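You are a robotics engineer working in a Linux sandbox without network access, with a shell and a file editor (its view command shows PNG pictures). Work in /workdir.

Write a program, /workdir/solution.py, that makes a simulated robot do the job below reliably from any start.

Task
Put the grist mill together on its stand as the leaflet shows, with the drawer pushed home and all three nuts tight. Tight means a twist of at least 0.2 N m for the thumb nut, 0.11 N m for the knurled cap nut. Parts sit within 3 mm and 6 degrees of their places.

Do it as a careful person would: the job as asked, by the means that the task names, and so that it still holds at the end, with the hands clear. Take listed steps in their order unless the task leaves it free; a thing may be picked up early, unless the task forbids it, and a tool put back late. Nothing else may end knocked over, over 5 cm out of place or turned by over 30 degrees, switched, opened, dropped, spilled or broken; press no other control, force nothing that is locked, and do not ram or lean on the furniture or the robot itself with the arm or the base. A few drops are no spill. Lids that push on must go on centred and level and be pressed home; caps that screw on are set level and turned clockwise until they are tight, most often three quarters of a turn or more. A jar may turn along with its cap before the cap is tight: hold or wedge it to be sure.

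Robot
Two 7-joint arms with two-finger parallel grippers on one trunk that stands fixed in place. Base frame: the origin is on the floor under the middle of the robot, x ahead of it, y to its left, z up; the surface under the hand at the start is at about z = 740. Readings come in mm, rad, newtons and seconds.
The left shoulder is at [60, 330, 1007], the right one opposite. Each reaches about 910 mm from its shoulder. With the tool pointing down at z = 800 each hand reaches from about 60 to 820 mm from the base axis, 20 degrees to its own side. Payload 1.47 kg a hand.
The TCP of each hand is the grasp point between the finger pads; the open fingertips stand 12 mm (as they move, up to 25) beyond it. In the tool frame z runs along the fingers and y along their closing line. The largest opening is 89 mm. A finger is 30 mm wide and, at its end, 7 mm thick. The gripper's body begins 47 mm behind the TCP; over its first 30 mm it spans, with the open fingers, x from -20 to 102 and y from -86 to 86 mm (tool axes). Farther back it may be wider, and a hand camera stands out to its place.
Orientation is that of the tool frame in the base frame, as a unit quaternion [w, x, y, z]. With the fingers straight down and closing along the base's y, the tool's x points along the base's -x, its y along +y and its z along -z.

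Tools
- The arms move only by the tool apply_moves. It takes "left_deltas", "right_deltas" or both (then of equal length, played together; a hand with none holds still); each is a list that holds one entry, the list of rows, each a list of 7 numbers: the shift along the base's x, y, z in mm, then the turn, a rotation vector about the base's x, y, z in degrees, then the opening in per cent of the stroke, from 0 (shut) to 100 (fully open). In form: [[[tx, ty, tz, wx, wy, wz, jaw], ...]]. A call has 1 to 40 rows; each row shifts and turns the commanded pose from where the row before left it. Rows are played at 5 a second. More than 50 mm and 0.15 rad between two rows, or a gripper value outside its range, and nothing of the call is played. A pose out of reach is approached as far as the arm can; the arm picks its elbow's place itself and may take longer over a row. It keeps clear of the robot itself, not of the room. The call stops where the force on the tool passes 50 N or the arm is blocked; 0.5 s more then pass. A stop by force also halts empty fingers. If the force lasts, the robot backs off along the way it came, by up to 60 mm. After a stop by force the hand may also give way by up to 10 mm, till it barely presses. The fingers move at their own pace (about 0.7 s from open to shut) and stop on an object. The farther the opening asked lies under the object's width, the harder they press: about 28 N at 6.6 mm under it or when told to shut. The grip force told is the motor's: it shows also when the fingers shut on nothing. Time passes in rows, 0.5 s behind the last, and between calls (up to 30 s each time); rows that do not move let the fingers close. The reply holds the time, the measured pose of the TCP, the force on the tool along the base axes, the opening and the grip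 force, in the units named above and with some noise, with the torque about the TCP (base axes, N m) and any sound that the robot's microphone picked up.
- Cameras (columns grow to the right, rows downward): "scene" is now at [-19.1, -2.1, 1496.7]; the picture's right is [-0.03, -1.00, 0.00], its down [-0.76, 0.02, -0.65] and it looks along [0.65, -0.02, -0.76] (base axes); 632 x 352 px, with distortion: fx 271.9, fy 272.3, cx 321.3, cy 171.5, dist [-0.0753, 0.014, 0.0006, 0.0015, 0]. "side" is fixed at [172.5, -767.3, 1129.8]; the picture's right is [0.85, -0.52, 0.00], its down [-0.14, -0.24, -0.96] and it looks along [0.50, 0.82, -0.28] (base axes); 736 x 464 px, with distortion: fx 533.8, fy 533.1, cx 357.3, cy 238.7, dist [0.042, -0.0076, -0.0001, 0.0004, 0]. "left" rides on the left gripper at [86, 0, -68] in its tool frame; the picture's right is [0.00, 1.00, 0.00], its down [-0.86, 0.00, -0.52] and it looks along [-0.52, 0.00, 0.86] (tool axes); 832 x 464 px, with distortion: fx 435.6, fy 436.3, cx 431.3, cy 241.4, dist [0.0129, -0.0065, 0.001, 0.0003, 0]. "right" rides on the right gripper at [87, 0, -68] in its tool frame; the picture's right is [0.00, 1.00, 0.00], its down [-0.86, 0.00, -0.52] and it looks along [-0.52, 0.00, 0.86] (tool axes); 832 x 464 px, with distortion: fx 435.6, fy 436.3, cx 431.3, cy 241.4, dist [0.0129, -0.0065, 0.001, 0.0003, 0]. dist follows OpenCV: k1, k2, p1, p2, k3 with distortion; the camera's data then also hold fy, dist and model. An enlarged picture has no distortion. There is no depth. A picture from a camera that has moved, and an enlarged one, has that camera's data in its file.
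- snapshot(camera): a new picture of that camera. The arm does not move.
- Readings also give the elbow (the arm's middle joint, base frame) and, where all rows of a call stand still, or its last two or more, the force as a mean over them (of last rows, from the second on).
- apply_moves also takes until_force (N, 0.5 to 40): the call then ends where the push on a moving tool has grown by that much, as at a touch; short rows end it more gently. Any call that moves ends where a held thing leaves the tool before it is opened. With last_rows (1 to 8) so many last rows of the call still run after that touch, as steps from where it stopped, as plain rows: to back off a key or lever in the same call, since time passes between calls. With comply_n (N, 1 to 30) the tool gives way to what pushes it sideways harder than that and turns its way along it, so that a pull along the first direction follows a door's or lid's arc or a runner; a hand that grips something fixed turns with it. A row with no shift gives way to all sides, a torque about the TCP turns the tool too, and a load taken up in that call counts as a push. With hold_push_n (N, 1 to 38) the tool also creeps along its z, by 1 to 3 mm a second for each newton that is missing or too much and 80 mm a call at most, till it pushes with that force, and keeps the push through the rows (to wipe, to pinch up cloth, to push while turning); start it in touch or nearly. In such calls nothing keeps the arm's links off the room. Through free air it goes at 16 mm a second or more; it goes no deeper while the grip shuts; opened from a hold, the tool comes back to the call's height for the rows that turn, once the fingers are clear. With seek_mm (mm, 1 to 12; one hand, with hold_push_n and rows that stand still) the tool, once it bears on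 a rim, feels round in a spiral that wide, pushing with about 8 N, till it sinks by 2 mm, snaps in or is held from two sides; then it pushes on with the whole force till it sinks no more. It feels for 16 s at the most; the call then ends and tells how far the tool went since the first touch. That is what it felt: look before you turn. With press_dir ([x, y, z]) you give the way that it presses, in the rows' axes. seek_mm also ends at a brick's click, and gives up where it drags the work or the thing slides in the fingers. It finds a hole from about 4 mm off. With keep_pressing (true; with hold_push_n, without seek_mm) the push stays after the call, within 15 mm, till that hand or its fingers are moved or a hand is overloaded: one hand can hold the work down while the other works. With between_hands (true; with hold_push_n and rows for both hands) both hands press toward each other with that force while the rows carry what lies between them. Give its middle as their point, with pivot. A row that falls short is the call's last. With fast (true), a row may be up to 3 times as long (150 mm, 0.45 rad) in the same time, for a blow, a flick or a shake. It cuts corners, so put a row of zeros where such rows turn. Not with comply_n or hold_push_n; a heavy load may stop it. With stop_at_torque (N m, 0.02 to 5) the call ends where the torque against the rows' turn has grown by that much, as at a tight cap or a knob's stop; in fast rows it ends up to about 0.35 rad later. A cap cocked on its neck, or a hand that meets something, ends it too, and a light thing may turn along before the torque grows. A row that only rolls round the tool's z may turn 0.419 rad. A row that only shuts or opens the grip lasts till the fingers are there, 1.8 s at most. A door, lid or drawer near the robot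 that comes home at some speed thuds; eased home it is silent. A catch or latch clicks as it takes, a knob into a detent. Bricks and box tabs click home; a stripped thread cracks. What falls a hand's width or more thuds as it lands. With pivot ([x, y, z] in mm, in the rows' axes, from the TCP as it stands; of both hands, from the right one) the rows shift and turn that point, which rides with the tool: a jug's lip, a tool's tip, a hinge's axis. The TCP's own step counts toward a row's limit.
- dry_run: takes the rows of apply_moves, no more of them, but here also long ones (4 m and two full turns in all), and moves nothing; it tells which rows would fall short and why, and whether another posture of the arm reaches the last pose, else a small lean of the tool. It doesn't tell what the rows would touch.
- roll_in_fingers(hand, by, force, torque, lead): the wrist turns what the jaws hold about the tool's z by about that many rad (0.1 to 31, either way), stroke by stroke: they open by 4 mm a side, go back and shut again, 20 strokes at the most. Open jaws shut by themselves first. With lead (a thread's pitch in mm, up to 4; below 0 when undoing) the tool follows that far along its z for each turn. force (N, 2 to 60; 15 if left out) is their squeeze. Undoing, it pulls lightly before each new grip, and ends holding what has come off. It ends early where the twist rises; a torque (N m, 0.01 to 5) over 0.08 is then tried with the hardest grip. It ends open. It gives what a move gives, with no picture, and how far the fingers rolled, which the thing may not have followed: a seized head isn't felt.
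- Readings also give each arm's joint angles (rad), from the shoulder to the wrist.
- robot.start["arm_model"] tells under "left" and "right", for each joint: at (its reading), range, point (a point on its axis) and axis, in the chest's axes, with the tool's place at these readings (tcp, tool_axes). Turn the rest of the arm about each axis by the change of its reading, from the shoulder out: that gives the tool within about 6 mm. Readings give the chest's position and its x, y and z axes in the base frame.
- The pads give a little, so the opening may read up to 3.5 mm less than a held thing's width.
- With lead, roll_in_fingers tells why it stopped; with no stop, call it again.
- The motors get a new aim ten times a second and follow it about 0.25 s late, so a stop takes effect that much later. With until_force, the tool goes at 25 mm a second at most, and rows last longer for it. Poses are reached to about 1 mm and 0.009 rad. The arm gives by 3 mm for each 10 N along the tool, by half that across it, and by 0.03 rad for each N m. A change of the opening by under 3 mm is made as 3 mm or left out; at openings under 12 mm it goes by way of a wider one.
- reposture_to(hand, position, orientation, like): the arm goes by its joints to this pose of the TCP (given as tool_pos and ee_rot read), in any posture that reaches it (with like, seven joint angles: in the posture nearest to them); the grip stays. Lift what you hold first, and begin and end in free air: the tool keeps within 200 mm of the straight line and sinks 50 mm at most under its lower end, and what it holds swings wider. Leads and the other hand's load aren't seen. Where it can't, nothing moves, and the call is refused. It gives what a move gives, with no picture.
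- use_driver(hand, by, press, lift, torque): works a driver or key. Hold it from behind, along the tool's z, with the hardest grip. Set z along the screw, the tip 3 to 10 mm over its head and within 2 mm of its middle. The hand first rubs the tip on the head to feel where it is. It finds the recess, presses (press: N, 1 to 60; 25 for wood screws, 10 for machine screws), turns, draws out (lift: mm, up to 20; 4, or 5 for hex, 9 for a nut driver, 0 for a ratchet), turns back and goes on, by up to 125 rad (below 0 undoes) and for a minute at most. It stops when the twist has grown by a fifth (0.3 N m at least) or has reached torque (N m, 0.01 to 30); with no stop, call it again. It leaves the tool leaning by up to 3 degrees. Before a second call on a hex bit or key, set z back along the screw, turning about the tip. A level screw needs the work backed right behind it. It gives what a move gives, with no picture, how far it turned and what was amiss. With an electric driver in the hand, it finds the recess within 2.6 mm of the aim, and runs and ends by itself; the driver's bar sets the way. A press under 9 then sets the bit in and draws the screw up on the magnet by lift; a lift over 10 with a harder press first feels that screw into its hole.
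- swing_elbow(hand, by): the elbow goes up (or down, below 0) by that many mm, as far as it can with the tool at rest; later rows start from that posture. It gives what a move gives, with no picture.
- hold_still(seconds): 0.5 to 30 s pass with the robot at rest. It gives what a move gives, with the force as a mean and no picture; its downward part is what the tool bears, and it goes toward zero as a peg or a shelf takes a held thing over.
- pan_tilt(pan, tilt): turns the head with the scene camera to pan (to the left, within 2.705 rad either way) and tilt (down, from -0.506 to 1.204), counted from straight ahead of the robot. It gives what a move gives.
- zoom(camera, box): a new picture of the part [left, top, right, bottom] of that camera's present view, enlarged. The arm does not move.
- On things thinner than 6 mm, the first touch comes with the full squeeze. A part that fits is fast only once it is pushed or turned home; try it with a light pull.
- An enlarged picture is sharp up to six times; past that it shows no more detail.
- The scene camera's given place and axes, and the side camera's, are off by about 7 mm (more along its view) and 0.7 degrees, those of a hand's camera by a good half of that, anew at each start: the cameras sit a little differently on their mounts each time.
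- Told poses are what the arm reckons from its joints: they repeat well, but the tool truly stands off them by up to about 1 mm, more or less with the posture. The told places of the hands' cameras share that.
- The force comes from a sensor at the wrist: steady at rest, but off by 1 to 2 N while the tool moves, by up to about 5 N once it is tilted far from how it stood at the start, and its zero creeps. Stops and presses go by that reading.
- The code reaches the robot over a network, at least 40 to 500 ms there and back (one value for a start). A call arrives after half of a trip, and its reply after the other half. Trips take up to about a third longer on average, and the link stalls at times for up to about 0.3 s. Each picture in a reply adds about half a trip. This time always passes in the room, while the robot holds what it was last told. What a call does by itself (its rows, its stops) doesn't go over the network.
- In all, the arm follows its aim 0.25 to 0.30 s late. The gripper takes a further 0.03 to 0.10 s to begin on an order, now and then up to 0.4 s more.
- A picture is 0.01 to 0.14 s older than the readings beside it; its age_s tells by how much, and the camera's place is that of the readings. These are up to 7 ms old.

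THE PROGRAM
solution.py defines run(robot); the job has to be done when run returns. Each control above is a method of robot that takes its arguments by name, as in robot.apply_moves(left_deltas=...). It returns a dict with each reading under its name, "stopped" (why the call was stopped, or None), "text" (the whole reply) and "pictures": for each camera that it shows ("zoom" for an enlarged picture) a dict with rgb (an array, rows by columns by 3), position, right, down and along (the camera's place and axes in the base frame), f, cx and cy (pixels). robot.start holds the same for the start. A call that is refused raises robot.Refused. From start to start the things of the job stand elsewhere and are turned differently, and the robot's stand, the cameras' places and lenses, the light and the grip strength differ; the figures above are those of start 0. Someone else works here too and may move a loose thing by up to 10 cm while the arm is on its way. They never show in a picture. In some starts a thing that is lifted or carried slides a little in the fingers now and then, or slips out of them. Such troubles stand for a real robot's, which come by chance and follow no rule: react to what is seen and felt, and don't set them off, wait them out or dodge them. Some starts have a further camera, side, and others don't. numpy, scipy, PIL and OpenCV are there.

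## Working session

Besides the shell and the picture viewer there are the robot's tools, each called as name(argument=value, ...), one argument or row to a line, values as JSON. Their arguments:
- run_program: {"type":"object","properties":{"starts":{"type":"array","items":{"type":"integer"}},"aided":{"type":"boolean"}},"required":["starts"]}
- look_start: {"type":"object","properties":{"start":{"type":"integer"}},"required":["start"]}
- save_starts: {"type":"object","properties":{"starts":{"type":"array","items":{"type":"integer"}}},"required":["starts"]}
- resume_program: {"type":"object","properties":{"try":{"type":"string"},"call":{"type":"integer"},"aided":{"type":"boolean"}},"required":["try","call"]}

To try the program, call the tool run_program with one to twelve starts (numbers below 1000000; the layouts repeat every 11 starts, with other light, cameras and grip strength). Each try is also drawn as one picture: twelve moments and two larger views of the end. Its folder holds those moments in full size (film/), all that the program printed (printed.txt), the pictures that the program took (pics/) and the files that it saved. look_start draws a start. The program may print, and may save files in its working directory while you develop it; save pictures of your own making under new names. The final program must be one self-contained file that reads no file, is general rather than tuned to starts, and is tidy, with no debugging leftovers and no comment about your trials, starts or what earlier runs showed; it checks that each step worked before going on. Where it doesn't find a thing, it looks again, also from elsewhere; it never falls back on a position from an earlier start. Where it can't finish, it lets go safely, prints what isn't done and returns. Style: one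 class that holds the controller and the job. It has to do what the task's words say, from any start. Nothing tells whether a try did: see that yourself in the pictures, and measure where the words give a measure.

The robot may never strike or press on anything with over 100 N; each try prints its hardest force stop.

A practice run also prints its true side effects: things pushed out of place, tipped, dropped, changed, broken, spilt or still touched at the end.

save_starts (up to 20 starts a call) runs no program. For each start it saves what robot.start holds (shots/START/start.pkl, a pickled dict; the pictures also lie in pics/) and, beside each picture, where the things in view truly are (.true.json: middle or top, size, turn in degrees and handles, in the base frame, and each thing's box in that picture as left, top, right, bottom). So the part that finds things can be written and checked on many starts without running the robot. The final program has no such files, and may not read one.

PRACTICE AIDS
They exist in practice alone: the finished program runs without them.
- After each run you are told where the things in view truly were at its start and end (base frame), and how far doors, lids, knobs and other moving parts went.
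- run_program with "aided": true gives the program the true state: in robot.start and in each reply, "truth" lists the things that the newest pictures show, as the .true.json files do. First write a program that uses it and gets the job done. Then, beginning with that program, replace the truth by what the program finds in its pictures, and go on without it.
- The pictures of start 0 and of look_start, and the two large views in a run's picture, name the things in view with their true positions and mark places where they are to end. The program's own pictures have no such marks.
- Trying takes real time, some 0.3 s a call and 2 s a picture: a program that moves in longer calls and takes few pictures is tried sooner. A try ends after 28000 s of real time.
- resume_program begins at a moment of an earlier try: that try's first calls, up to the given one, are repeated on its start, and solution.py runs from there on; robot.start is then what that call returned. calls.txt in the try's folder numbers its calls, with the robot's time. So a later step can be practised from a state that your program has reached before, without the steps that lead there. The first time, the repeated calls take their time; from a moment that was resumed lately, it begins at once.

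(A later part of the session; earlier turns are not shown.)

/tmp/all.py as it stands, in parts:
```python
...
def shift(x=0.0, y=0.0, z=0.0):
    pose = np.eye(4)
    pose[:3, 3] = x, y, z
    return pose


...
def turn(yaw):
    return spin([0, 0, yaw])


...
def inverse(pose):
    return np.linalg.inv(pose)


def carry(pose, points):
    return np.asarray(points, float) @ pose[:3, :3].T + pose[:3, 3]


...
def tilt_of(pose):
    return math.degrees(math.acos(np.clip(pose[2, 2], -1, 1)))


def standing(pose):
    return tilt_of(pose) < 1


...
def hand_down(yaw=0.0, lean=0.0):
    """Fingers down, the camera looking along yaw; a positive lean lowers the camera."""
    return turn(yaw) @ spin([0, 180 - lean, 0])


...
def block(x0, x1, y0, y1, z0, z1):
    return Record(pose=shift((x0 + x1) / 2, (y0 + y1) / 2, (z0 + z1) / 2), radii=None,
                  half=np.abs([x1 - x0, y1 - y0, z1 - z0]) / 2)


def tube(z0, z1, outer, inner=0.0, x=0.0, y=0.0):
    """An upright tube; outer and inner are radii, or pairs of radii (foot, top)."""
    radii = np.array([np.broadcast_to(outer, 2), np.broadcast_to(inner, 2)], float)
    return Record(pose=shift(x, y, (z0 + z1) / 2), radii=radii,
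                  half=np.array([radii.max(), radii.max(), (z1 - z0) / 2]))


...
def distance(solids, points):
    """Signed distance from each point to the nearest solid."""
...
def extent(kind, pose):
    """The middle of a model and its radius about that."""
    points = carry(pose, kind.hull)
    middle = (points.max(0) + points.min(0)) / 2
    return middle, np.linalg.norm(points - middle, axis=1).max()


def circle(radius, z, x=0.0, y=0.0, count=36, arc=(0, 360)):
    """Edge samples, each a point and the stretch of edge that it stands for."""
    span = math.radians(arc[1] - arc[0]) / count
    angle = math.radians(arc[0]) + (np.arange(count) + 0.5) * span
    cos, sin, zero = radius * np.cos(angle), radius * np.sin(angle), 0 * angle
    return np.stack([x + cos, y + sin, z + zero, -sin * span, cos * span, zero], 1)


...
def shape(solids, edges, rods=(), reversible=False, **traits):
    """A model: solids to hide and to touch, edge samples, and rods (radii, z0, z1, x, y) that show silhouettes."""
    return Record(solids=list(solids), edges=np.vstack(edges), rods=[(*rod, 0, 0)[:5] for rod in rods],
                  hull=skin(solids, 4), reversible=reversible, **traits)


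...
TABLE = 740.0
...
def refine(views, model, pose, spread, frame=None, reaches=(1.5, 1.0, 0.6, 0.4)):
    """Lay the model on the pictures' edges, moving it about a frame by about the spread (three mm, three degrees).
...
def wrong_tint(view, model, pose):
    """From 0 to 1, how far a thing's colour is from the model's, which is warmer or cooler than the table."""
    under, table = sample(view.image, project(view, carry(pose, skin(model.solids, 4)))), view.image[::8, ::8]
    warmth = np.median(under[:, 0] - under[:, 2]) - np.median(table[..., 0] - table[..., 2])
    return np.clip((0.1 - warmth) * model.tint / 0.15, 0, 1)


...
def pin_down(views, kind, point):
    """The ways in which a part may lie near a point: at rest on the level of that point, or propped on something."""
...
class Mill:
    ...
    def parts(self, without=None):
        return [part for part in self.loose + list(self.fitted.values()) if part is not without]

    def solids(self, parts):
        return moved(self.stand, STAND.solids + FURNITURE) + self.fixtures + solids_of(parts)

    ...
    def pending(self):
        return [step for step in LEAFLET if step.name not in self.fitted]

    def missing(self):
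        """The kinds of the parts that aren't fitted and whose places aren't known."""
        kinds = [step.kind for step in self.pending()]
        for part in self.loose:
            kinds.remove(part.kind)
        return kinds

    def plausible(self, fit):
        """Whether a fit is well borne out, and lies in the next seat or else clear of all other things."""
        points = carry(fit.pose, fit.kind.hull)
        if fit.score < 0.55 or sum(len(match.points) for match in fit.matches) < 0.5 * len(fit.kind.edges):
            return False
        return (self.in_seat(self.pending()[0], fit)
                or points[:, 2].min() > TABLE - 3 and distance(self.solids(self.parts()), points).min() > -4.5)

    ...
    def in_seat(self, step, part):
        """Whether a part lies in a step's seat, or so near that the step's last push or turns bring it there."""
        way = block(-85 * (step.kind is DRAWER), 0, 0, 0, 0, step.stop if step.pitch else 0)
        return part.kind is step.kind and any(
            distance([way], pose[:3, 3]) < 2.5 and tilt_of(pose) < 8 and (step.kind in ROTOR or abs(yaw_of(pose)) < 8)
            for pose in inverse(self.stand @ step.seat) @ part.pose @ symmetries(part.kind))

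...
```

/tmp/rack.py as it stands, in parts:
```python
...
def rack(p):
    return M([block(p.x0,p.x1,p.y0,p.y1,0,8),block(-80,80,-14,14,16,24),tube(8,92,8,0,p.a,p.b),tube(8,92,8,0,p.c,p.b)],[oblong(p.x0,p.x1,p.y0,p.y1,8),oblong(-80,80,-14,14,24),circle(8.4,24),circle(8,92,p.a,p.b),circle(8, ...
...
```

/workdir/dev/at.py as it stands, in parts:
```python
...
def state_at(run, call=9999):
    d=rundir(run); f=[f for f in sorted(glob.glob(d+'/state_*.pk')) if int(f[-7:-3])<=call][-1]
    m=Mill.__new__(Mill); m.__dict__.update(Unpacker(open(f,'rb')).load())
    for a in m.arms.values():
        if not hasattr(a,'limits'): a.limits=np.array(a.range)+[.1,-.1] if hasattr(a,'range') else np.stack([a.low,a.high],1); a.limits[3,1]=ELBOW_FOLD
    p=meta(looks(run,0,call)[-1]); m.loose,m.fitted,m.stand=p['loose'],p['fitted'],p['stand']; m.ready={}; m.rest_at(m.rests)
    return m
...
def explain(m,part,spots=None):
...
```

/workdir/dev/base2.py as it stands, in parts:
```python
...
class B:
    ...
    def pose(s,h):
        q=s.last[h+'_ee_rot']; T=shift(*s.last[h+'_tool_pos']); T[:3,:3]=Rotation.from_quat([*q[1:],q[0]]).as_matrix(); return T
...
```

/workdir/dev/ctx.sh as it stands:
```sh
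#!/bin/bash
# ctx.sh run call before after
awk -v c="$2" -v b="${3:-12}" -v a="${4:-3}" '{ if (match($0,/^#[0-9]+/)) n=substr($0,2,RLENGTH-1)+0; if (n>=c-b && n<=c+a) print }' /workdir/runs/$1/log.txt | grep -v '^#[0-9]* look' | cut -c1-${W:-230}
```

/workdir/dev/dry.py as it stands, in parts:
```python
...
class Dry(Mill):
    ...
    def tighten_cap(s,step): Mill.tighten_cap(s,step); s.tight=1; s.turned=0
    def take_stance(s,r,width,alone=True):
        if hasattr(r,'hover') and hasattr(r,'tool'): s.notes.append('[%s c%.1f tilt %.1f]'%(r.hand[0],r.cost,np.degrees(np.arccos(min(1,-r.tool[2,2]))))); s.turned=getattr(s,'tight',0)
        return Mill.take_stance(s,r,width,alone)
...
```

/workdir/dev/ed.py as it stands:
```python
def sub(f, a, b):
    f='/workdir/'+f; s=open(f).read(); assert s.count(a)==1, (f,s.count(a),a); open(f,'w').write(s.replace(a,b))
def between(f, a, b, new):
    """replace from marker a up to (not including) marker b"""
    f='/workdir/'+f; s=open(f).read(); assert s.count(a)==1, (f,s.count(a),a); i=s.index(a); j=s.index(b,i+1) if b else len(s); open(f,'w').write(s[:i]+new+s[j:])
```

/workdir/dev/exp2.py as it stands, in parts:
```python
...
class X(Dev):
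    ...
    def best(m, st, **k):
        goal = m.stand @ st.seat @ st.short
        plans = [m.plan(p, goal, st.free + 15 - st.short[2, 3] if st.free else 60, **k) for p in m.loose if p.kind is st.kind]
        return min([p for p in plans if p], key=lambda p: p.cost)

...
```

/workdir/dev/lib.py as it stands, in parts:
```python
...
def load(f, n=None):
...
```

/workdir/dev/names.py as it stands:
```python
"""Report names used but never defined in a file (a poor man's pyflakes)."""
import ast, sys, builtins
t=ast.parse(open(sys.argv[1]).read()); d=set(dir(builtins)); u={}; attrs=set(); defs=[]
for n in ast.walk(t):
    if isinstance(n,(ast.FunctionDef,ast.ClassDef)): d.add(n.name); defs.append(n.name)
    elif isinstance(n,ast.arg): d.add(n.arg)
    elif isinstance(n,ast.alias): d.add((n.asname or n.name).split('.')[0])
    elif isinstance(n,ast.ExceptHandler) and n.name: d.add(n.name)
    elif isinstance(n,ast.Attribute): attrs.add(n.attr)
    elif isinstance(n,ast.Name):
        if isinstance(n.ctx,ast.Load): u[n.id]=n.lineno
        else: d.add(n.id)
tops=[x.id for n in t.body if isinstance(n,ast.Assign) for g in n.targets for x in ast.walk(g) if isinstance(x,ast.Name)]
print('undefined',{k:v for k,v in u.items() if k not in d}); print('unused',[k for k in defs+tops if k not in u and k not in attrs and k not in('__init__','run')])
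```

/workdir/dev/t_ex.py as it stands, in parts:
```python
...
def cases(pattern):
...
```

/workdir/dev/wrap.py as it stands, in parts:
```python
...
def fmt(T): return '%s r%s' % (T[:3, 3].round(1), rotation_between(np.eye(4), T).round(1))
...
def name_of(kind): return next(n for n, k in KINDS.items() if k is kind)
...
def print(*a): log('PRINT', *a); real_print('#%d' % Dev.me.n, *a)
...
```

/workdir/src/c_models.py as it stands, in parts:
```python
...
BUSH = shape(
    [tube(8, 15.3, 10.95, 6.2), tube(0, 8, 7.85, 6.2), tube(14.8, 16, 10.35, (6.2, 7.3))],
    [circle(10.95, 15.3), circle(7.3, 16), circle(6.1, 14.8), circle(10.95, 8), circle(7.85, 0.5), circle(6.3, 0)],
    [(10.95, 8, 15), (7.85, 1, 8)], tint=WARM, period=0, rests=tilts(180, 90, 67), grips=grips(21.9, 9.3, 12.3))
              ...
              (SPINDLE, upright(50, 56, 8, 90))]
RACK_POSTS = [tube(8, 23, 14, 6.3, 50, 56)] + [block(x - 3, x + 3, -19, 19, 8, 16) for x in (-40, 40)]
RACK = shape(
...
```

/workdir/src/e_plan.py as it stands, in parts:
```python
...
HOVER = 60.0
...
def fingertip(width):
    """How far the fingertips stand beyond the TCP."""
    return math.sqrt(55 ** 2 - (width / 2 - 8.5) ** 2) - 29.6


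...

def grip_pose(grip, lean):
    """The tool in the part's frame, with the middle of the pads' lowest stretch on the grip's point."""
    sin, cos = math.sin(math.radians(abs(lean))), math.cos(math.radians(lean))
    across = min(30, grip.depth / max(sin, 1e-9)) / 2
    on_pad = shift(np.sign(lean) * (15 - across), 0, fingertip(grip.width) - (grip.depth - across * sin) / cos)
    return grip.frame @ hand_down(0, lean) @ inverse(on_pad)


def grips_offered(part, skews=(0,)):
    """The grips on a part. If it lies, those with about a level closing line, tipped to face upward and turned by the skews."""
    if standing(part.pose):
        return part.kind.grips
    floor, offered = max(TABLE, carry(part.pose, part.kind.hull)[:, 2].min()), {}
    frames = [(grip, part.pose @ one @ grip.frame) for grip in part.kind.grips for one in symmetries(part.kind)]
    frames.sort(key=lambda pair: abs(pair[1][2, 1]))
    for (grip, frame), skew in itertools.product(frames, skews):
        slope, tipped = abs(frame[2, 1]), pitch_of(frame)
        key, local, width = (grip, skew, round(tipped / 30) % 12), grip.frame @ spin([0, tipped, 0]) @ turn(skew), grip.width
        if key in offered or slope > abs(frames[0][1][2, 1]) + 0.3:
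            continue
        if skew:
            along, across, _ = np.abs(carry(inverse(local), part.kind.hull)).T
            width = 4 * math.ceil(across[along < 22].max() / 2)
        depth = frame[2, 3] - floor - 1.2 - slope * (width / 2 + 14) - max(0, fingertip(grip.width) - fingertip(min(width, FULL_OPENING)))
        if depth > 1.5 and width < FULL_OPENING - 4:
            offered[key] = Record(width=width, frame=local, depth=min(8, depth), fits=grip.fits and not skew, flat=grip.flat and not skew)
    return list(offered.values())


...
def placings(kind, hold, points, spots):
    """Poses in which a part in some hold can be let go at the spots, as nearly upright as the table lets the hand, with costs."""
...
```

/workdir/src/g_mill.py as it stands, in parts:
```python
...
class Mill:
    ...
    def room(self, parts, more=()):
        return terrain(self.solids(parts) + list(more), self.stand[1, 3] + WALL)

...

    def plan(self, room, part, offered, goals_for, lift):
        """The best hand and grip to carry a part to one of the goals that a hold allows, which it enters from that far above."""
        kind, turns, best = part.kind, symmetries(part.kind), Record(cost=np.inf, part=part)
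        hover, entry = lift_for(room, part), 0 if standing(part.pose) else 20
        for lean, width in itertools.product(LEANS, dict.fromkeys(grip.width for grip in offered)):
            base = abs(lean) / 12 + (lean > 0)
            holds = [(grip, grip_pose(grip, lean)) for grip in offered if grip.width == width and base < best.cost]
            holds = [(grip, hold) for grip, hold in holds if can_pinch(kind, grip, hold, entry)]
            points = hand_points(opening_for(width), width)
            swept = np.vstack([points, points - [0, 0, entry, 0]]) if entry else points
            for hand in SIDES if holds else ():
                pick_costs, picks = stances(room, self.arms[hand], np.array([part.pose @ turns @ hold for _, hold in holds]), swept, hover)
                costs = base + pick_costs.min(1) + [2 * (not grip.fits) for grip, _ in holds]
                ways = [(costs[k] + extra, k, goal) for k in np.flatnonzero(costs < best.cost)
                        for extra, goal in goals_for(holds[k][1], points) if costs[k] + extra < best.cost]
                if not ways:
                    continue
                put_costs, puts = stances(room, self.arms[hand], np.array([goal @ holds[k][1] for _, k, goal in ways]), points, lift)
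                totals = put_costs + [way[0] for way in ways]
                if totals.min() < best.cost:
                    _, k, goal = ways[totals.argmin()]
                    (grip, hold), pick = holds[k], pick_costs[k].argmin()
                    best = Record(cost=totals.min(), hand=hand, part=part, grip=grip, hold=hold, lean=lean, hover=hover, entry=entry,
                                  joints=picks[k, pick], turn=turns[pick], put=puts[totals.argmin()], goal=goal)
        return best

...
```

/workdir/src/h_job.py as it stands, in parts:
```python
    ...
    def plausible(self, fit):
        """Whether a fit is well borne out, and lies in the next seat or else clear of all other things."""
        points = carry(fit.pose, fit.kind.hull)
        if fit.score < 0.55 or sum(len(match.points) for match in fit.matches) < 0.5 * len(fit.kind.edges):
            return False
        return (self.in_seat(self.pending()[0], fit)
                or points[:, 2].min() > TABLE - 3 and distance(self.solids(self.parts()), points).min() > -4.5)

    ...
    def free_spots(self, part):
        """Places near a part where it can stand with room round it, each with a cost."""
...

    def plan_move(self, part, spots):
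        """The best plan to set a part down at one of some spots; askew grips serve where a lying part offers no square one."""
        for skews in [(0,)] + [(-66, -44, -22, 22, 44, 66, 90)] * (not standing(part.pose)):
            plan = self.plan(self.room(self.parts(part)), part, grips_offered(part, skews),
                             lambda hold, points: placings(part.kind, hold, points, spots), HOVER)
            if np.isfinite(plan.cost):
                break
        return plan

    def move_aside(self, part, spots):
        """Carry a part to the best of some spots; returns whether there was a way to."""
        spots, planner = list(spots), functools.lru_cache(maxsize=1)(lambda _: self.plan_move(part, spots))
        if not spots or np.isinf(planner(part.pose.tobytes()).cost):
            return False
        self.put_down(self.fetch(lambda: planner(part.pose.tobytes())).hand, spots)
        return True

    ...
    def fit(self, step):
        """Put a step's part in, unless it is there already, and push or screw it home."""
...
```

View /workdir/v/a.png

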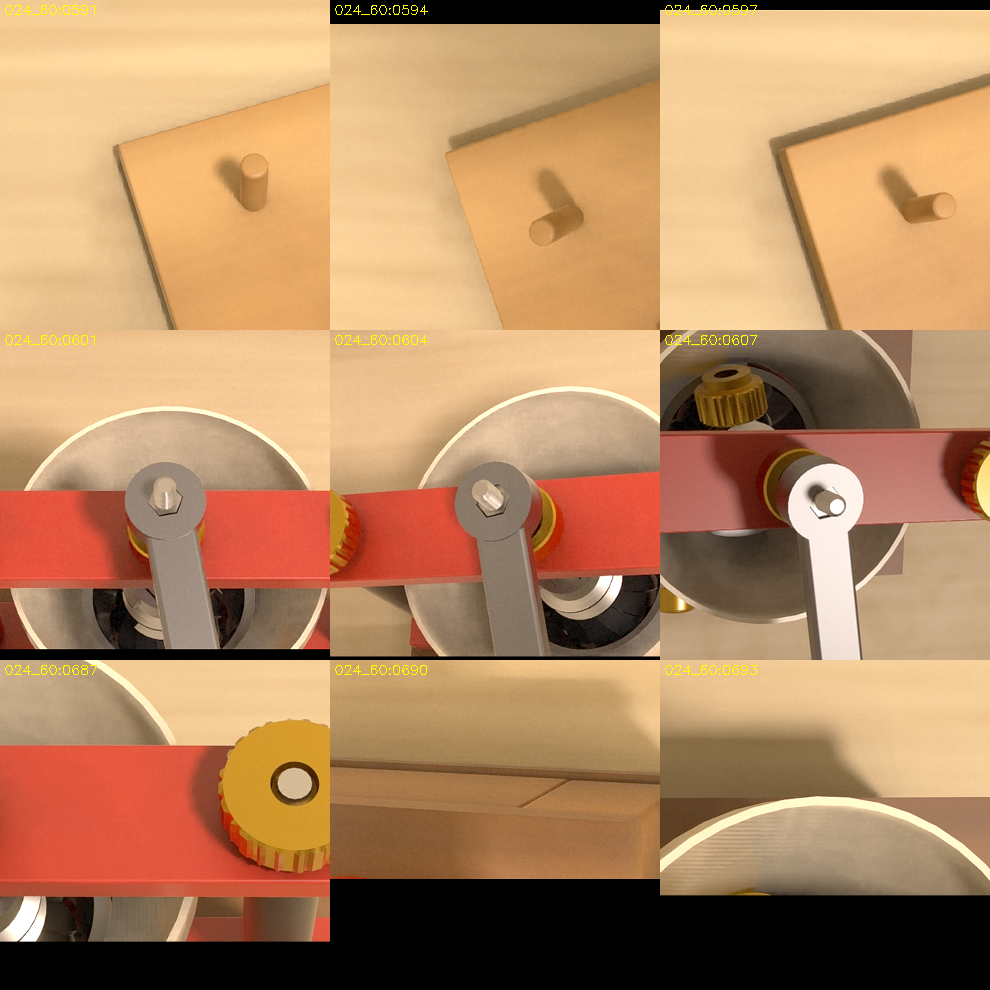

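```bash
cd /workdir; cat > /tmp/t13.py <<'EOF'
import sys; sys.path.insert(0,'/workdir/dev')
from at import *
V=[load('024_start60',n) for n in (591,594,597)]; rack=V[0].pic['rack']
for h in range(24,46,2):
  for r in (3.5,4):
    k=shape([tube(8,h,r)],[circle(r-.3,h,count=24)],[(r,9,h-1)])
    f=max((refine(V,k,rack.pose@shift(x,56),[1,1,0,0,0,0]) for x in (-60,-10)),key=lambda f:f.score); print(h,r,round(f.score,2),carry(inverse(rack.pose),f.pose[:3,3]))
EOF
export OMP_NUM_THREADS=1 OPENBLAS_NUM_THREADS=1; python3 /tmp/t13.py | sort -k3 -r | head -4
cat > /tmp/t14.py <<'EOF'
import sys; sys.path.insert(0,'/workdir/dev')
from t_ex import *
C=cases('02[34]_*'); out=[]
for i in range(int(sys.argv[1]),len(C),2):
    run,point,ls=C[i]
    try:
        m=state_at(run,ls[-1]); vs=[load(run,n) for n in ls]; vs=[v for v in vs if v.lens[0,0]>500]
    except Exception as e: continue
    if not vs: continue
    truth={t['name']:t for v in vs for t in v.pic['truth']}
    for v in vs: v.screens+=m.solids(m.parts())
    for kind in list(dict.fromkeys(m.missing()))[:2]:
        for f in pin_down(vs,kind,point):
            if f.score<.4: continue
            c=carry(f.pose,extent(kind,np.eye(4))[0]); tt=min((t for t in truth.values() if name_of(kind) in t['name']),key=lambda t:np.linalg.norm(c-t['centre']),default=None)
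            P=carry(f.pose,kind.hull)
            out.append(dict(i=i,run=run,call=ls[-1],kind=name_of(kind),score=f.score,ev=f.evidence,L=np.linalg.norm(kind.edges[:,3:],axis=1).sum(),n=[len(x.points)/len(kind.edges) for x in f.matches],
                tint=np.mean([wrong_tint(v,kind,f.pose) for v in vs]),depth=distance(m.solids(m.parts()),P).min(),low=P[:,2].min()-TABLE,seat=m.in_seat(m.pending()[0],f),plaus=m.plausible(f),
                d=np.linalg.norm(c-tt['centre']) if tt else 999,c=c,tilt=tilt_of(f.pose),tt=tt and tt['tilt']))
    pickle.dump(out,open('/tmp/t14_%s.pk'%sys.argv[1],'wb'))
print('done',len(C))
EOF
nohup python3 /tmp/t14.py 0 > /tmp/t14_0.txt 2>&1 &
nohup python3 /tmp/t14.py 1 > /tmp/t14_1.txt 2>&1 &
sleep 1; W=260 dev/ctx.sh 024_start56 290 45 25 | grep -v "apply\|fit \|repos" | cut -c1-330
```

```text
30 3.5 0.87 [-60.15  55.55   0.  ]
28 3.5 0.69 [-59.8   55.59   0.  ]
32 3.5 0.66 [-59.9   55.53  -0.  ]
30 4 0.58 [-10.32  56.01  -0.  ]
    pin bush score 0.84 ev 92.8 [ 897.9 -196.4  750.8] r[-94.9  48.3  94.9]
== examine (array([ 894.5, -187. ,  740. ]),) 14s cpu; stand [628.  -30.2 798. ] r[ 0.   0.  -0.1]; missing []; bush [ 897.9 -196.4  750.8] r[-94.9  48.3  94.9] 0.00
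== survey (0,) 17s cpu; stand [628.  -30.2 798. ] r[ 0.   0.  -0.1]; missing []; spindle [ 676.3 -393.6  748. ] r[  0.  -0. -10.] 0.72, cone [ 518.1 -249.5  740. ] r[ 0.  -0.  12.1] 0.63, worm [ 453.5 -264.9  740. ] r[0.  0.  5.7] 0.65, housing [658.2 114.4 74
== fetched bush right lean -55 cost 34.5 width 32.0
```

```bash
cd /workdir; cat > /tmp/e6.py <<'EOF'
import sys; sys.path.insert(0,'/workdir/dev')
from ed import *
sub('src/c_models.py','RACK_POSTS = [tube(8, 23, 14, 6.3, 50, 56)] + [block(x - 3, x + 3, -19, 19, 8, 16) for x in (-40, 40)]','''RACK_POSTS = ([tube(8, 23, 14, 6.3, 50, 56)] + [tube(8, 30, 3.5, 0, x, 56) for x in (-60, -10)]
              + [block(x - 3, x + 3, -19, 19, 8, 16) for x in (-40, 40)])''')
EOF
python3 /tmp/e6.py; grep -n "pin \|== examine\|PRINT\|== fetched" runs/024_start56/log.txt | cut -c1-250 | sed 's/cpu; stand.*missing/ missing/' | head -50; cat > /tmp/t15.py <<'EOF'
import sys; sys.path.insert(0,'/workdir/dev')
from at import *
m=state_at('024_start56',245)
print([(name_of(p.kind),p.pose[:3,3].round(0),round(tilt_of(p.pose))) for p in m.loose if p.kind is BUSH], list(m.fitted))
m=state_at('024_start56',335)
print([(name_of(p.kind),p.pose[:3,3].round(0),round(tilt_of(p.pose))) for p in m.loose if p.kind is BUSH], list(m.fitted))
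for p in m.loose:
    if p.kind is BUSH and p.pose[0,3]>680 and abs(p.pose[1,3])<60: explain(m,p)
EOF
export OMP_NUM_THREADS=1 OPENBLAS_NUM_THREADS=1; python3 /tmp/t15.py
```

```text
79:== fetched sieve left lean 0 cost 1.5 width 56.0
101:== fetched nut right lean -10 cost 7.6 width 26.6
125:== fetched drawer left lean 0 cost 1.5 width 3.0
158:== fetched sieve left lean 0 cost 0.4 width 56.0
186:== fetched bush right lean 10 cost 3.3 width 21.9
192:PRINT fit the lower bush: the part slipped out of the fingers
227:    pin bush score 0.87 ev 135.8 [694.5 -26.7 756. ] r[   2.5 -179.9   -0. ]
228:== examine (array([701. , -26.5, 740. ]),) 13s  missing []; bush [694.5 -26.7 756. ] r[   2.5 -179.9   -0. ] 0.00
241:PRINT fit the lower bush: the part slipped out of the fingers
275:    pin bush score 0.84 ev 92.8 [ 897.9 -196.4  750.8] r[-94.9  48.3  94.9]
276:== examine (array([ 894.5, -187. ,  740. ]),) 14s  missing []; bush [ 897.9 -196.4  750.8] r[-94.9  48.3  94.9] 0.00
289:== fetched bush right lean -55 cost 34.5 width 32.0
304:    pin bush score 0.90 ev 95.4 [ 521.7 -332.   750.8] r[-32.3  85.7  32.3]
305:== examine (array([ 524.55, -334.12,  740.  ]),) 10s  missing []; bush [ 521.7 -332.   750.8] r[-32.3  85.7  32.3] 0.00
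317:== fetched bush right lean 10 cost 15.3 width 21.9
332:    pin bush score 0.83 ev 135.7 [ 518.8 -345.2  740. ] r[0.  0.  0.1]
333:== examine (array([ 521.25, -336.24,  740.  ]),) 11s  missing []; bush [ 518.8 -345.2  740. ] r[0.  0.  0.1] 0.00
344:== fetched bush right lean 0 cost 0.4 width 21.9
372:== fetched spindle right lean 0 cost 0.0 width 12.0
404:== fetched cone left lean -48 cost 4.4 width 37.6
437:== fetched worm left lean -55 cost 5.0 width 27.8
489:== fetched housing left lean -55 cost 6.1 width 66.6
521:== fetched ring left lean -55 cost 5.0 width 56.9
548:== fetched hopper left lean -37 cost 4.6 width 4.0
576:== fetched sleeve right lean -10 cost 2.3 width 16.0
602:== fetched sleeve right lean 0 cost 0.4 width 16.0
605:PRINT fit the right sleeve: the part slipped out of the fingers
639:    pin sleeve score 0.86 ev 39.8 [ 683.6 -229.4  740. ] r[0.  0.  2.6]
640:== examine (array([ 693.5, -223. ,  740. ]),) 19s  missing []; sleeve [ 683.6 -229.4  740. ] r[0.  0.  2.6] 0.00
652:== fetched sleeve right lean 0 cost 0.4 width 16.0
677:== fetched bar right lean 0 cost 0.4 width 28.0
704:== fetched nut left lean 0 cost 0.0 width 26.6
746:== fetched nut right lean 0 cost 0.0 width 26.6
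777:PRINT fit the upper bush: there is no way to carry the part
805:PRINT fit the upper bush: there is no way to carry the part
833:PRINT fit the upper bush: there is no way to carry the part
861:PRINT fit the upper bush: there is no way to carry the part
889:PRINT fit the upper bush: there is no way to carry the part
917:PRINT fit the upper bush: there is no way to carry the part
918:PRINT fit the upper bush: giving up
922:PRINT Not done: fit the upper bush, fit the crank, fit the cap nut, turn the crank to its place.
[('bush', array([ 903., -203.,  740.]), 0), ('bush', array([694., -27., 756.]), 180)] ['drawer', 'sieve ring']
[('bush', array([694., -27., 756.]), 180)] ['drawer', 'sieve ring']
bush [694.46 -26.69 756.01] rot[   2.5  -179.95   -0.02] grips 1 hover 72.99999996295219
 lean 0 n 0 best (pick,clear,place) []
 lean -10 n 0 best (pick,clear,place) []
 lean 10 n 0 best (pick,clear,place) []
 lean -20 n 0 best (pick,clear,place) []
 lean 20 n 0 best (pick,clear,place) []
 lean -30 n 0 best (pick,clear,place) []
 lean 30 n 0 best (pick,clear,place) []
 lean -37 n 0 best (pick,clear,place) []
 lean -42 n 0 best (pick,clear,place) []
 lean 35 n 0 best (pick,clear,place) []
 lean -48 n 0 best (pick,clear,place) []
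 lean 39 n 0 best (pick,clear,place) []
 lean -55 n 0 best (pick,clear,place) []
 lean 43 n 0 best (pick,clear,place) []
 lean -60 n 0 best (pick,clear,place) []
 lean -64 n 0 best (pick,clear,place) []
```

```bash
cd /workdir; cat > /tmp/e7.py <<'EOF'
import sys; sys.path.insert(0,'/workdir/dev')
from ed import *
between('src/e_plan.py','def grip_pose(grip, lean):','def grips_offered(','''def grip_pose(grip, lean, share=0.5):
    """The tool in the part's frame, with the grip's point at some share of the pads' lowest stretch."""
    sin, cos = math.sin(math.radians(abs(lean))), math.cos(math.radians(lean))
    across = share * min(30, grip.depth / max(sin, 1e-9))
    on_pad = shift(math.copysign(1, lean) * (15 - across), 0, fingertip(grip.width) - (grip.depth - across * sin) / cos)
    return grip.frame @ hand_down(0, lean) @ inverse(on_pad)


''')
sub('src/g_mill.py','def plan(self, room, part, offered, goals_for, lift):','def plan(self, room, part, offered, goals_for, lift, shares=(0.5,)):')
sub('src/g_mill.py','''            holds = [(grip, grip_pose(grip, lean)) for grip in offered if grip.width == width and base < best.cost]
''','''            holds = [(grip, grip_pose(grip, lean, share)) for grip in offered for share in shares
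                     if grip.width == width and base < best.cost]
''')
between('src/h_job.py','    def plan_move(self, part, spots):','    def move_aside(','''    def plan_move(self, part, spots):
        """The best plan to set a part down at one of some spots; grips near the pads' sides, or askew, serve where no other does."""
        ways = [((0,), (0.5,)), ((0,), (0.17, 0.83))] + [((-66, -44, -22, 22, 44, 66, 90), (0.5,))] * (not standing(part.pose))
        for skews, shares in ways:
            plan = self.plan(self.room(self.parts(part)), part, grips_offered(part, skews),
                             lambda hold, points: placings(part.kind, hold, points, spots), HOVER, shares)
            if np.isfinite(plan.cost):
                break
        return plan

''')
EOF
python3 /tmp/e7.py; cat > /tmp/t15.py <<'EOF'
import sys; sys.path.insert(0,'/workdir/dev')
from at import *
for call in (245,420,500,735):
    m=state_at('024_start56',call)
    for p in m.loose:
        if p.kind is BUSH and p.pose[0,3]>680 and abs(p.pose[1,3])<60:
            t=time.time(); pl=m.plan_move(p,list(m.free_spots(p))); print(call,list(m.fitted)[-1],pl.cost,getattr(pl,'lean',None),getattr(pl,'hand',None),'%.0fs'%(time.time()-t), np.isfinite(pl.cost) and (fmt(p.pose@pl.turn@pl.hold),tilt_of(pl.goal)))
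EOF
export OMP_NUM_THREADS=1 OPENBLAS_NUM_THREADS=1; python3 /tmp/t15.py
```

```text
245 sieve ring 68.27937093353114 0 right 1s ('[704.35 -26.42 766.55] rot[-179.97   -2.5    -0.  ]', 119.99999999999999)
420 cone burr 69.44420091586697 0 right 1s ('[704.35 -26.42 766.55] rot[-179.97   -2.5    -0.  ]', 119.99999999999999)
500 burr housing 68.56211092766533 0 right 1s ('[704.35 -26.42 766.55] rot[-179.97   -2.5    -0.  ]', 119.99999999999999)
735 right thumb nut inf None None 1s False
```

```bash
cd /workdir; for i in $(seq 56); do grep -q done /tmp/t14_0.txt && grep -q done /tmp/t14_1.txt && break; sleep 10; done; cat /tmp/t14_0.txt /tmp/t14_1.txt; cat > /tmp/t14b.py <<'EOF'
import pickle, numpy as np
np.set_printoptions(precision=1,suppress=True,linewidth=200)
O=sum((pickle.load(open('/tmp/t14_%d.pk'%k,'rb')) for k in (0,1)),[])
for key in sorted({(o['i'],o['kind']) for o in O}):
    S=[o for o in O if (o['i'],o['kind'])==key and o['plaus']]
    if not S: continue
    o=max(S,key=lambda o:o['ev'])
    print(key,o['run'][:3]+o['run'][-2:],o['call'],'OK ' if o['d']<4.5 else 'BAD','sc %.2f ev/L %.3f n %s tint %.2f depth %.1f low %.0f seat %d'%(o['score'],o['ev']/o['L'],np.array(o['n']),o['tint'],o['depth'],o['low'],o['seat']))
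EOF
python3 /tmp/t14b.py
```

```text
(0, 'ring') 02347 357 OK  sc 0.91 ev/L 0.472 n [0.7 0.7] tint 0.00 depth 88.2 low 0 seat 0
(2, 'spindle') 02350 263 OK  sc 0.78 ev/L 0.365 n [0.8 0.8 0.8] tint 0.00 depth 0.2 low 58 seat 0
(3, 'spindle') 02350 273 OK  sc 0.80 ev/L 0.377 n [0.7 0.8 0.9] tint 0.00 depth -0.3 low 58 seat 0
(9, 'spindle') 02350 331 OK  sc 0.73 ev/L 0.332 n [0.9 0.8 0.8] tint 0.00 depth 0.4 low 58 seat 0
(11, 'spindle') 02350 383 OK  sc 0.80 ev/L 0.391 n [0.8 0.8 0.8] tint 0.00 depth 0.7 low 59 seat 0
(12, 'spindle') 02350 393 OK  sc 0.80 ev/L 0.381 n [0.7 0.8 0.9] tint 0.00 depth -0.2 low 58 seat 0
(18, 'spindle') 02350 452 OK  sc 0.79 ev/L 0.376 n [0.9 0.8 0.8] tint 0.00 depth 0.4 low 58 seat 0
(20, 'spindle') 02350 512 OK  sc 0.79 ev/L 0.380 n [0.8 0.8 0.8] tint 0.00 depth 0.6 low 59 seat 0
(27, 'spindle') 02350 579 OK  sc 0.81 ev/L 0.399 n [0.9 0.8 0.8] tint 0.00 depth 0.6 low 59 seat 0
(28, 'ring') 02350 754 OK  sc 0.83 ev/L 0.420 n [0.7 0.7] tint 0.00 depth 38.9 low 0 seat 0
```

```bash
cd /workdir; W=200 dev/ctx.sh 024_start60 900 12 6; for i in $(seq 55); do grep -q done /tmp/t14_0.txt && grep -q done /tmp/t14_1.txt && break; sleep 10; done; cat /tmp/t14_0.txt /tmp/t14_1.txt; python3 /tmp/t14b.py | tail -n +11
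```

```text
#888 t2034 apply l[0. 0. 0. 0. 0. 0.]  -> [ 682.8  116.9 1181.6] w36.0 F[1.7, -0.6, 0.1] j7 0.31 
#889 t2036 repos l  -> [ 669.5   20.  1002. ] w36.0 F[2.3, 0.0, 0.0] j7 0.81 [ 0.7   0.31 -0.28  1.92 -0.6   0.11]
    fit cap 0.46 d [-0.1 -0.4  0. ] r[ 0.   0.  -0.1]
#892 t2039 apply l[-15.6   2.2   3.4   0.    0.    3.9]  -> [ 653.9   22.2 1005.4] w36.0 F[1.9, -0.2, 0.0] j7 0.98 
#893 t2042 apply l[  0.   0. -50.   0.   0.   0.] until_f=6 -> [654.1  23.1 955.9] w36.0 F[1.9, 0.1, 0.2] j7 1.15 
#894 t2044 apply l[ 14.6  -3.  -13.4   0.    0.    0. ] until_f=6 -> [669.2  19.8 942. ] w36.0 F[2.0, 0.1, 0.0] j7 1.14 
#895 t2045 apply l[0. 0. 0. 0. 0. 0.]  -> [669.2  20.  942.4] w21.6 F[2.1, 0.3, 0.9] j7 1.14 
    fit cap 0.61 d [-0.1 -0.3  0. ] r[ 0.   0.  -0.7]
#898 t2050 apply l[ 0.  0. 60.  0.  0.  0.] until_f=12 -> [ 668.8   20.1 1002.3] w21.6 F[2.3, -0.2, -0.9] j7 0.95 
== fetched cap left lean -48 cost 9.7 width 22.0
    fit cap 0.61 d [-0.1 -0.   0. ] r[ 0.2  0.1 -0.1]
    fit cap 0.63 d [-0.3  0.1  1. ] r[ 0.3  1.9 -0.1]
#901 t2056 repos l  -> [ 585.9 -113.7  951.2] w21.6 F[0.9, -1.0, -1.6] j7 0.97 [ 0.77  0.75 -0.05  1.03 -0.1   1.27]
#902 t2058 repos l  -> [ 586.3 -114.8  831.6] w21.6 F[0.7, -0.7, -1.5] j7 1.00 [ 0.77  0.84 -0.05  1.23 -0.11  0.99]
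#903 t2061 apply l[  0.  -0. -63.   0.   0.   0.] until_f=5 -> [ 586.3 -114.6  771.7] w21.6 F[0.0, -0.2, 2.3] j7 1.02 
#904 t2062 apply l[0. 0. 0. 0. 0. 0.]  -> [ 586.2 -114.4  769.4] w27.6 F[1.0, -1.0, -0.6] j7 1.02 
#905 t2064 apply l[ 0.  0. 12.  0.  0.  0.] until_f=8 -> [ 586.2 -114.3  780.3] w27.6 F[0.9, -0.8, -0.5] j7 1.01 
#906 t2066 apply l[0. 0. 0. 0. 0. 0.]  -> [ 586.2 -114.3  780.3] w35.6 F[0.8, -0.8, -0.5] j7 1.01 
done 90
done 90
(44, 'drawer') 02351 231 OK  sc 0.79 ev/L 0.394 n [0.7] tint 0.00 depth 80.8 low 0 seat 0
(45, 'worm') 02351 395 OK  sc 0.62 ev/L 0.169 n [0.6 0.7 0.7] tint 0.00 depth 36.0 low -0 seat 0
(46, 'worm') 02351 445 OK  sc 0.63 ev/L 0.136 n [0.7 0.6 0.7] tint 0.00 depth 10.5 low 2 seat 0
(47, 'nut') 02353 454 OK  sc 0.79 ev/L 0.283 n [0.6 0.6 0.6] tint 0.33 depth 31.9 low 0 seat 0
(49, 'crank') 02355 627 OK  sc 0.75 ev/L 0.253 n [0.6 0.6 0.6] tint 0.03 depth 3.4 low 173 seat 1
(50, 'spindle') 02356 262 OK  sc 0.75 ev/L 0.370 n [0.8 0.8 0.8] tint 0.00 depth 27.8 low -1 seat 0
(51, 'cone') 02357 145 OK  sc 0.76 ev/L 0.284 n [0.7 0.8 0.7] tint 0.00 depth 2.0 low 0 seat 0
(52, 'bush') 02357 599 OK  sc 0.84 ev/L 0.296 n [0.6 0.7 0.7] tint 0.00 depth 63.7 low 0 seat 0
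(53, 'cone') 02450 270 OK  sc 0.73 ev/L 0.302 n [0.8 0.8 0.8] tint 0.00 depth 45.2 low 0 seat 0
(54, 'ring') 02450 404 BAD sc 0.79 ev/L 0.387 n [0.7 0.7] tint 0.00 depth 100.3 low 0 seat 0
(55, 'ring') 02450 431 OK  sc 0.84 ev/L 0.421 n [0.6 0.7] tint 0.00 depth 101.8 low 0 seat 0
(56, 'bush') 02456 236 BAD sc 0.87 ev/L 0.437 n [0.7 0.7] tint 0.00 depth 1.6 low 0 seat 0
(57, 'bush') 02456 293 BAD sc 0.84 ev/L 0.299 n [0.6 0.6 0.7] tint 0.00 depth 123.4 low 0 seat 0
(58, 'bush') 02456 319 BAD sc 0.90 ev/L 0.307 n [0.6 0.7] tint 0.00 depth 46.3 low 0 seat 0
(59, 'bush') 02456 345 BAD sc 0.83 ev/L 0.436 n [0.7 0.7] tint 0.00 depth 66.2 low 0 seat 0
(60, 'sleeve') 02456 620 BAD sc 0.86 ev/L 0.333 n [0.6 0.6 0.6] tint 0.00 depth 14.8 low 0 seat 0
(62, 'cap') 02460 607 BAD sc 0.58 ev/L 0.059 n [0.5 0.4 0.5] tint 1.00 depth -3.4 low 176 seat 0
(66, 'cap') 02460 693 BAD sc 0.58 ev/L 0.066 n [0.5 0.3] tint 0.33 depth -3.7 low 36 seat 0
(70, 'cap') 02460 764 BAD sc 0.62 ev/L 0.047 n [0.4 0.2] tint 0.38 depth -3.1 low 31 seat 0
(74, 'cap') 02460 835 BAD sc 0.56 ev/L 0.069 n [0.5 0.3] tint 0.34 depth -2.6 low 38 seat 0
(76, 'cap') 02460 887 BAD sc 0.56 ev/L 0.042 n [0.3 0.4 0.5] tint 1.00 depth -3.4 low 173 seat 0
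(79, 'cap') 02461 656 BAD sc 0.84 ev/L 0.329 n [0.5 0.5 0.5] tint 0.00 depth -0.0 low 185 seat 1
(80, 'bush') 02462 143 OK  sc 0.82 ev/L 0.428 n [0.7 0.7] tint 0.00 depth 65.6 low 0 seat 0
(81, 'cone') 02462 193 OK  sc 0.75 ev/L 0.301 n [0.8 0.8 0.8] tint 0.00 depth 27.6 low 0 seat 0
(82, 'drawer') 02462 280 OK  sc 0.72 ev/L 0.351 n [0.8] tint 0.00 depth 51.1 low 0 seat 0
(83, 'worm') 02462 487 OK  sc 0.73 ev/L 0.305 n [0.7 0.7 0.7] tint 0.00 depth 7.5 low 0 seat 0
(84, 'sleeve') 02462 643 BAD sc 0.85 ev/L 0.328 n [0.6 0.6 0.6] tint 0.00 depth -0.0 low 8 seat 0
(85, 'nut') 02462 769 OK  sc 0.89 ev/L 0.405 n [0.6 0.6 0.6] tint 0.00 depth 65.4 low 0 seat 0
(86, 'bush') 02462 896 BAD sc 0.85 ev/L 0.448 n [0.8 0.7] tint 0.00 depth 104.5 low 0 seat 0
(87, 'bush') 02462 952 OK  sc 0.78 ev/L 0.268 n [0.7 0.7] tint 0.00 depth 81.0 low 0 seat 0
(88, 'bush') 02462 979 OK  sc 0.83 ev/L 0.439 n [0.7 0.7] tint 0.00 depth 85.1 low 0 seat 0
(89, 'crank') 02462 1054 OK  sc 0.75 ev/L 0.310 n [0.7 0.7] tint 0.00 depth 53.3 low 0 seat 0
```

```bash
cd /workdir; cat > /tmp/t14c.py <<'EOF'
import pickle, numpy as np
O=sum((pickle.load(open('/tmp/t14_%d.pk'%k,'rb')) for k in (0,1)),[])
for key in sorted({(o['i'],o['kind']) for o in O}):
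    S=[o for o in O if (o['i'],o['kind'])==key]
    old=max([o for o in S if o['plaus']],key=lambda o:o['ev'],default=None)
    new=max([o for o in S if o['score']>=.5 and o['ev']*len(o['n'])>.27*o['L'] and (o['seat'] or o['low']>-3 and o['depth']>-4.5)],key=lambda o:o['ev'],default=None)
    if old is not new: print(key,[x and '%s sc %.2f sum %.2f d %.0f depth %.0f'%(x['run'],x['score'],x['ev']*len(x['n'])/x['L'],x['d'],x['depth']) for x in (old,new)])
F=sorted([(o['ev']*len(o['n'])/o['L'],o['score'],o['i'],o['kind'],round(o['depth'])) for o in O if o['run']=='024_start60'],reverse=True)[:5]; print(F)
EOF
python3 /tmp/t14c.py
```

```text
(62, 'cap') ['024_start60 sc 0.58 sum 0.18 d 999 depth -3', None]
(66, 'cap') ['024_start60 sc 0.58 sum 0.13 d 999 depth -4', None]
(67, 'cap') [None, '024_start60 sc 0.53 sum 0.28 d 999 depth 2']
(70, 'cap') ['024_start60 sc 0.62 sum 0.09 d 999 depth -3', None]
(74, 'cap') ['024_start60 sc 0.56 sum 0.14 d 999 depth -3', None]
(76, 'cap') ['024_start60 sc 0.56 sum 0.13 d 999 depth -3', None]
[(np.float64(0.28314234275312433), 0.5286583730865536, 67, 'cap', 2), (np.float64(0.2831414394794314), 0.5286419636604025, 67, 'cap', 2), (np.float64(0.28302676208368854), 0.5287421868909531, 67, 'cap', 2), (np.float64(0.28282446836617176), 0.5282105559771605, 67, 'cap', 2), (np.float64(0.2827800562019176), 0.5293010697978248, 67, 'cap', 2)]
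```

```bash
cd /workdir; cat > /tmp/e8.py <<'EOF'
import sys; sys.path.insert(0,'/workdir/dev')
from ed import *
sub('src/h_job.py','''        points = carry(fit.pose, fit.kind.hull)
        if fit.score < 0.55 or sum(len(match.points) for match in fit.matches) < 0.5 * len(fit.kind.edges):
''','''        points, length = carry(fit.pose, fit.kind.hull), np.linalg.norm(fit.kind.edges[:, 3:], axis=1).sum()
        if fit.score < 0.55 or fit.evidence * len(fit.matches) < 0.27 * length:
''')
EOF
python3 /tmp/e8.py; export OMP_NUM_THREADS=1 OPENBLAS_NUM_THREADS=1; sed -i 's/^    def take_stance(s,r,width,alone=True):/    def take_stance(s,r,width,alone=True):/' dev/dry.py; OUT=/tmp/final.py dev/build.sh src/z_run.py; python3 dev/names.py /tmp/final.py; (timeout 550 python3 dev/dry.py 4 0 2 3 8 > /tmp/d1.txt 2>&1 & timeout 550 python3 dev/dry.py 10 6 1 5 7 > /tmp/d2.txt 2>&1; wait); cat /tmp/d1.txt /tmp/d2.txt | sed 's/drawer.*bar@/... /' | cut -c1-400; dev/build.sh dev/wrap.py; rm -rf old/src_025; cp -r src old/src_025
```

```text
undefined {}
unused []
4 40s cal6, cal7, ... r 0 c0, nut@l 0 c0, [r c-1.2 tilt 0.0], nut@r -30 c2, [r c-1.5 tilt 0.0], bush@r -20 c2, crank@l 0 c1, cap@r 0 c0, [r c-0.9 tilt 0.0], [r c-0.9 tilt 0.0]
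0 41s cal7, cal7, worm@l 0 c1(aside), housing@l -20 c6(aside), nut@l 10 c3(aside), crank@r 0 c2(aside), ... r 0 c0, nut@r 0 c0, [l c-1.3 tilt 0.0], nut@r -30 c2, [r c-1.4 tilt 0.0], bush@r -10 c1, crank@r 0 c0, cap@r 0 c0, [r c-0.8 tilt 0.0], [r c-0.8 tilt 0.0]
2 26s cal7, cal7, cone@r 0 c2(aside), crank@r -20 c8(aside), ... r 0 c0, nut@r 0 c0, [l c-1.3 tilt 0.0], nut@r 0 c0, [r c-1.4 tilt 0.0], bush@r -20 c2, crank@l 0 c1, cap@r 0 c0, [r c-0.8 tilt 0.0], [r c-0.8 tilt 0.0]
3 25s cal6, cal5, no view left 400 300, cone@l 0 c1(aside), bush@l -10 c6(aside), ... r -20 c2, nut@l 0 c0, [l c-1.1 tilt 0.0], nut@r 0 c0, [r c-0.9 tilt 0.0], bush@r -10 c1, crank@l 0 c1, cap@r -20 c2, [l c2.1 tilt 1.2], [l c2.1 tilt 1.2]
8 31s cal7, cal7, sieve@l 0 c1(aside), bush@l 0 c1(aside), ring@l 10 c6(aside), nut@l 0 c2(aside), crank@r -10 c7(aside), ... r 0 c0, nut@l 0 c0, [l c-1.3 tilt 0.0], nut@r -10 c1, [r c-1.4 tilt 0.0], bush@r -20 c2, crank@r 0 c0, cap@l 0 c0, [r c-0.8 tilt 0.0], [r c-0.8 tilt 0.0]
10 32s cal6, cal7, housing@r -20 c9(aside), nut@l 0 c1(aside), ... r 0 c0, nut@r 0 c0, [r c-1.2 tilt 0.0], nut@r 0 c0, [r c-1.5 tilt 0.0], bush@r -30 c3, crank@r 0 c1, cap@r -20 c2, [r c-0.9 tilt 0.0], [r c-0.9 tilt 0.0]
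6 20s cal7, cal7, sieve@r -20 c10(aside), nut@l 0 c1(aside), ... r 0 c0, nut@r 0 c0, [l c-1.3 tilt 0.0], nut@r 0 c0, [r c-1.4 tilt 0.0], bush@r 0 c0, crank@r 0 c0, cap@r -10 c2, [r c-0.8 tilt 0.0], [r c-0.8 tilt 0.0]
1 23s cal7, cal7, sieve@l 0 c2(aside), nut@r -10 c5(aside), ... r 0 c0, nut@l 0 c0, [l c-1.3 tilt 0.0], nut@r 0 c0, [r c-1.4 tilt 0.0], bush@r -42 c4, crank@r -10 c1, cap@r 0 c0, [r c-0.8 tilt 0.0], [r c-0.8 tilt 0.0]
5 20s cal6, cal5, no view left 400 300, sieve@l 0 c1(aside), crank@l -30 c17(aside), ... r -20 c2, nut@l -10 c1, [l c-1.1 tilt 0.0], nut@r -10 c1, [r c-0.9 tilt 0.0], bush@l -10 c1, crank@l 0 c1, cap@r -10 c1, [l c1.7 tilt 0.8], [l c1.7 tilt 0.8]
7 42s cal7, cal7, bush@l 0 c1(aside), cone@l 0 c5(aside), worm@r -42 c17(aside), housing@l -20 c6(aside), crank@l 0 c2(aside), ... r 0 c0, nut@r -37 c3, [l c-1.3 tilt 0.0], nut@l -20 c11, [r c-1.4 tilt 0.0], bush@r 0 c0, crank@l 0 c0, cap@r 0 c1, [r c-0.8 tilt 0.0], [r c-0.8 tilt 0.0]
```

run_program(
  starts=[51,52,54,56,58,60,61,63,64,65,66,67],
  aided=true,
)

```text
start 51: the simulator could not run this start; take another

start 52: the simulator could not run this start; take another

start 54: the simulator could not run this start; take another

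start 56: the simulator could not run this start; take another

start 58: the simulator could not run this start; take another

start 60: the simulator could not run this start; take another

start 61: the simulator could not run this start; take another

start 63: the simulator could not run this start; take another

start 64: the simulator could not run this start; take another

start 65: the simulator could not run this start; take another

start 66: the simulator could not run this start; take another

start 67: the simulator could not run this start; take another
```

```bash
cd /workdir; ls runs | tail -14; for d in runs/025_*; do echo "$d $(ls $d | wc -l) $(tail -n 1 $d/log.txt 2>/dev/null | cut -c1-150)"; done; python3 -c "
import ast; ast.parse(open('solution.py').read()); print('parses')"; wc solution.py; df -h /workdir /tmp | cat; du -sh runs; free -m; ps aux --sort=-%cpu | head -5 | cut -c1-150
```

```text
024_start61
024_start62
025_start51
025_start52
025_start54
025_start56
025_start58
025_start60
025_start61
025_start63
025_start64
025_start65
025_start66
025_start67
runs/025_start51 32 ==== fit the drawer (call 87)
runs/025_start52 32 ==== fit the drawer (call 86)
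runs/025_start54 31 ==== fit the drawer (call 85)
runs/025_start56 32 ==== fit the drawer (call 86)
runs/025_start58 28 ==== fit the drawer (call 75)
runs/025_start60 33 #103 t161 apply l[ 0.  0. 48.  0.  0.  0.] until_f=8 -> [399.9   0.1 823.4] w70.4 F[0.4, -0.4, -0.4] j7 -2.33 
runs/025_start61 32 ==== fit the drawer (call 86)
runs/025_start63 35 #107 t272 apply l[ 0.  0. 48.  0.  0.  0.] until_f=8 -> [359.6  60.  823.3] w69.9 F[-0.1, 0.2, -0.1] j7 -2.41 
runs/025_start64 42 #125 look right
runs/025_start65 31 ==== fit the drawer (call 86)
runs/025_start66 31 #86 look right
runs/025_start67 32 ==== fit the drawer (call 86)
parses
  2052  13129 107711 solution.py
Filesystem      Size  Used Avail Use% Mounted on
/dev/vda        252G  5.4G   76G   7% /
/dev/vda        252G  5.4G   76G   7% /
3.9G	runs
               total        used        free      shared  buff/cache   available
Mem:            3984         341        3705          13         123        3642
Swap:              0           0           0
USER       PID %CPU %MEM    VSZ   RSS TTY      STAT START   TIME COMMAND
agent    14894  3.7  0.0   5876  3116 ?        S    09:13   0:00 bash /dev/fd/3
root        51  0.5  0.0      0     0 ?        S     2026   5:31 [kswapd0]
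root         1  0.4  0.3  67564 14960 ?        S<Ll  2026   4:27 /process_api --firecracker-init --addr 0.0.0.0:2024 --max-ws-buffer-size 32768 --bloc
```

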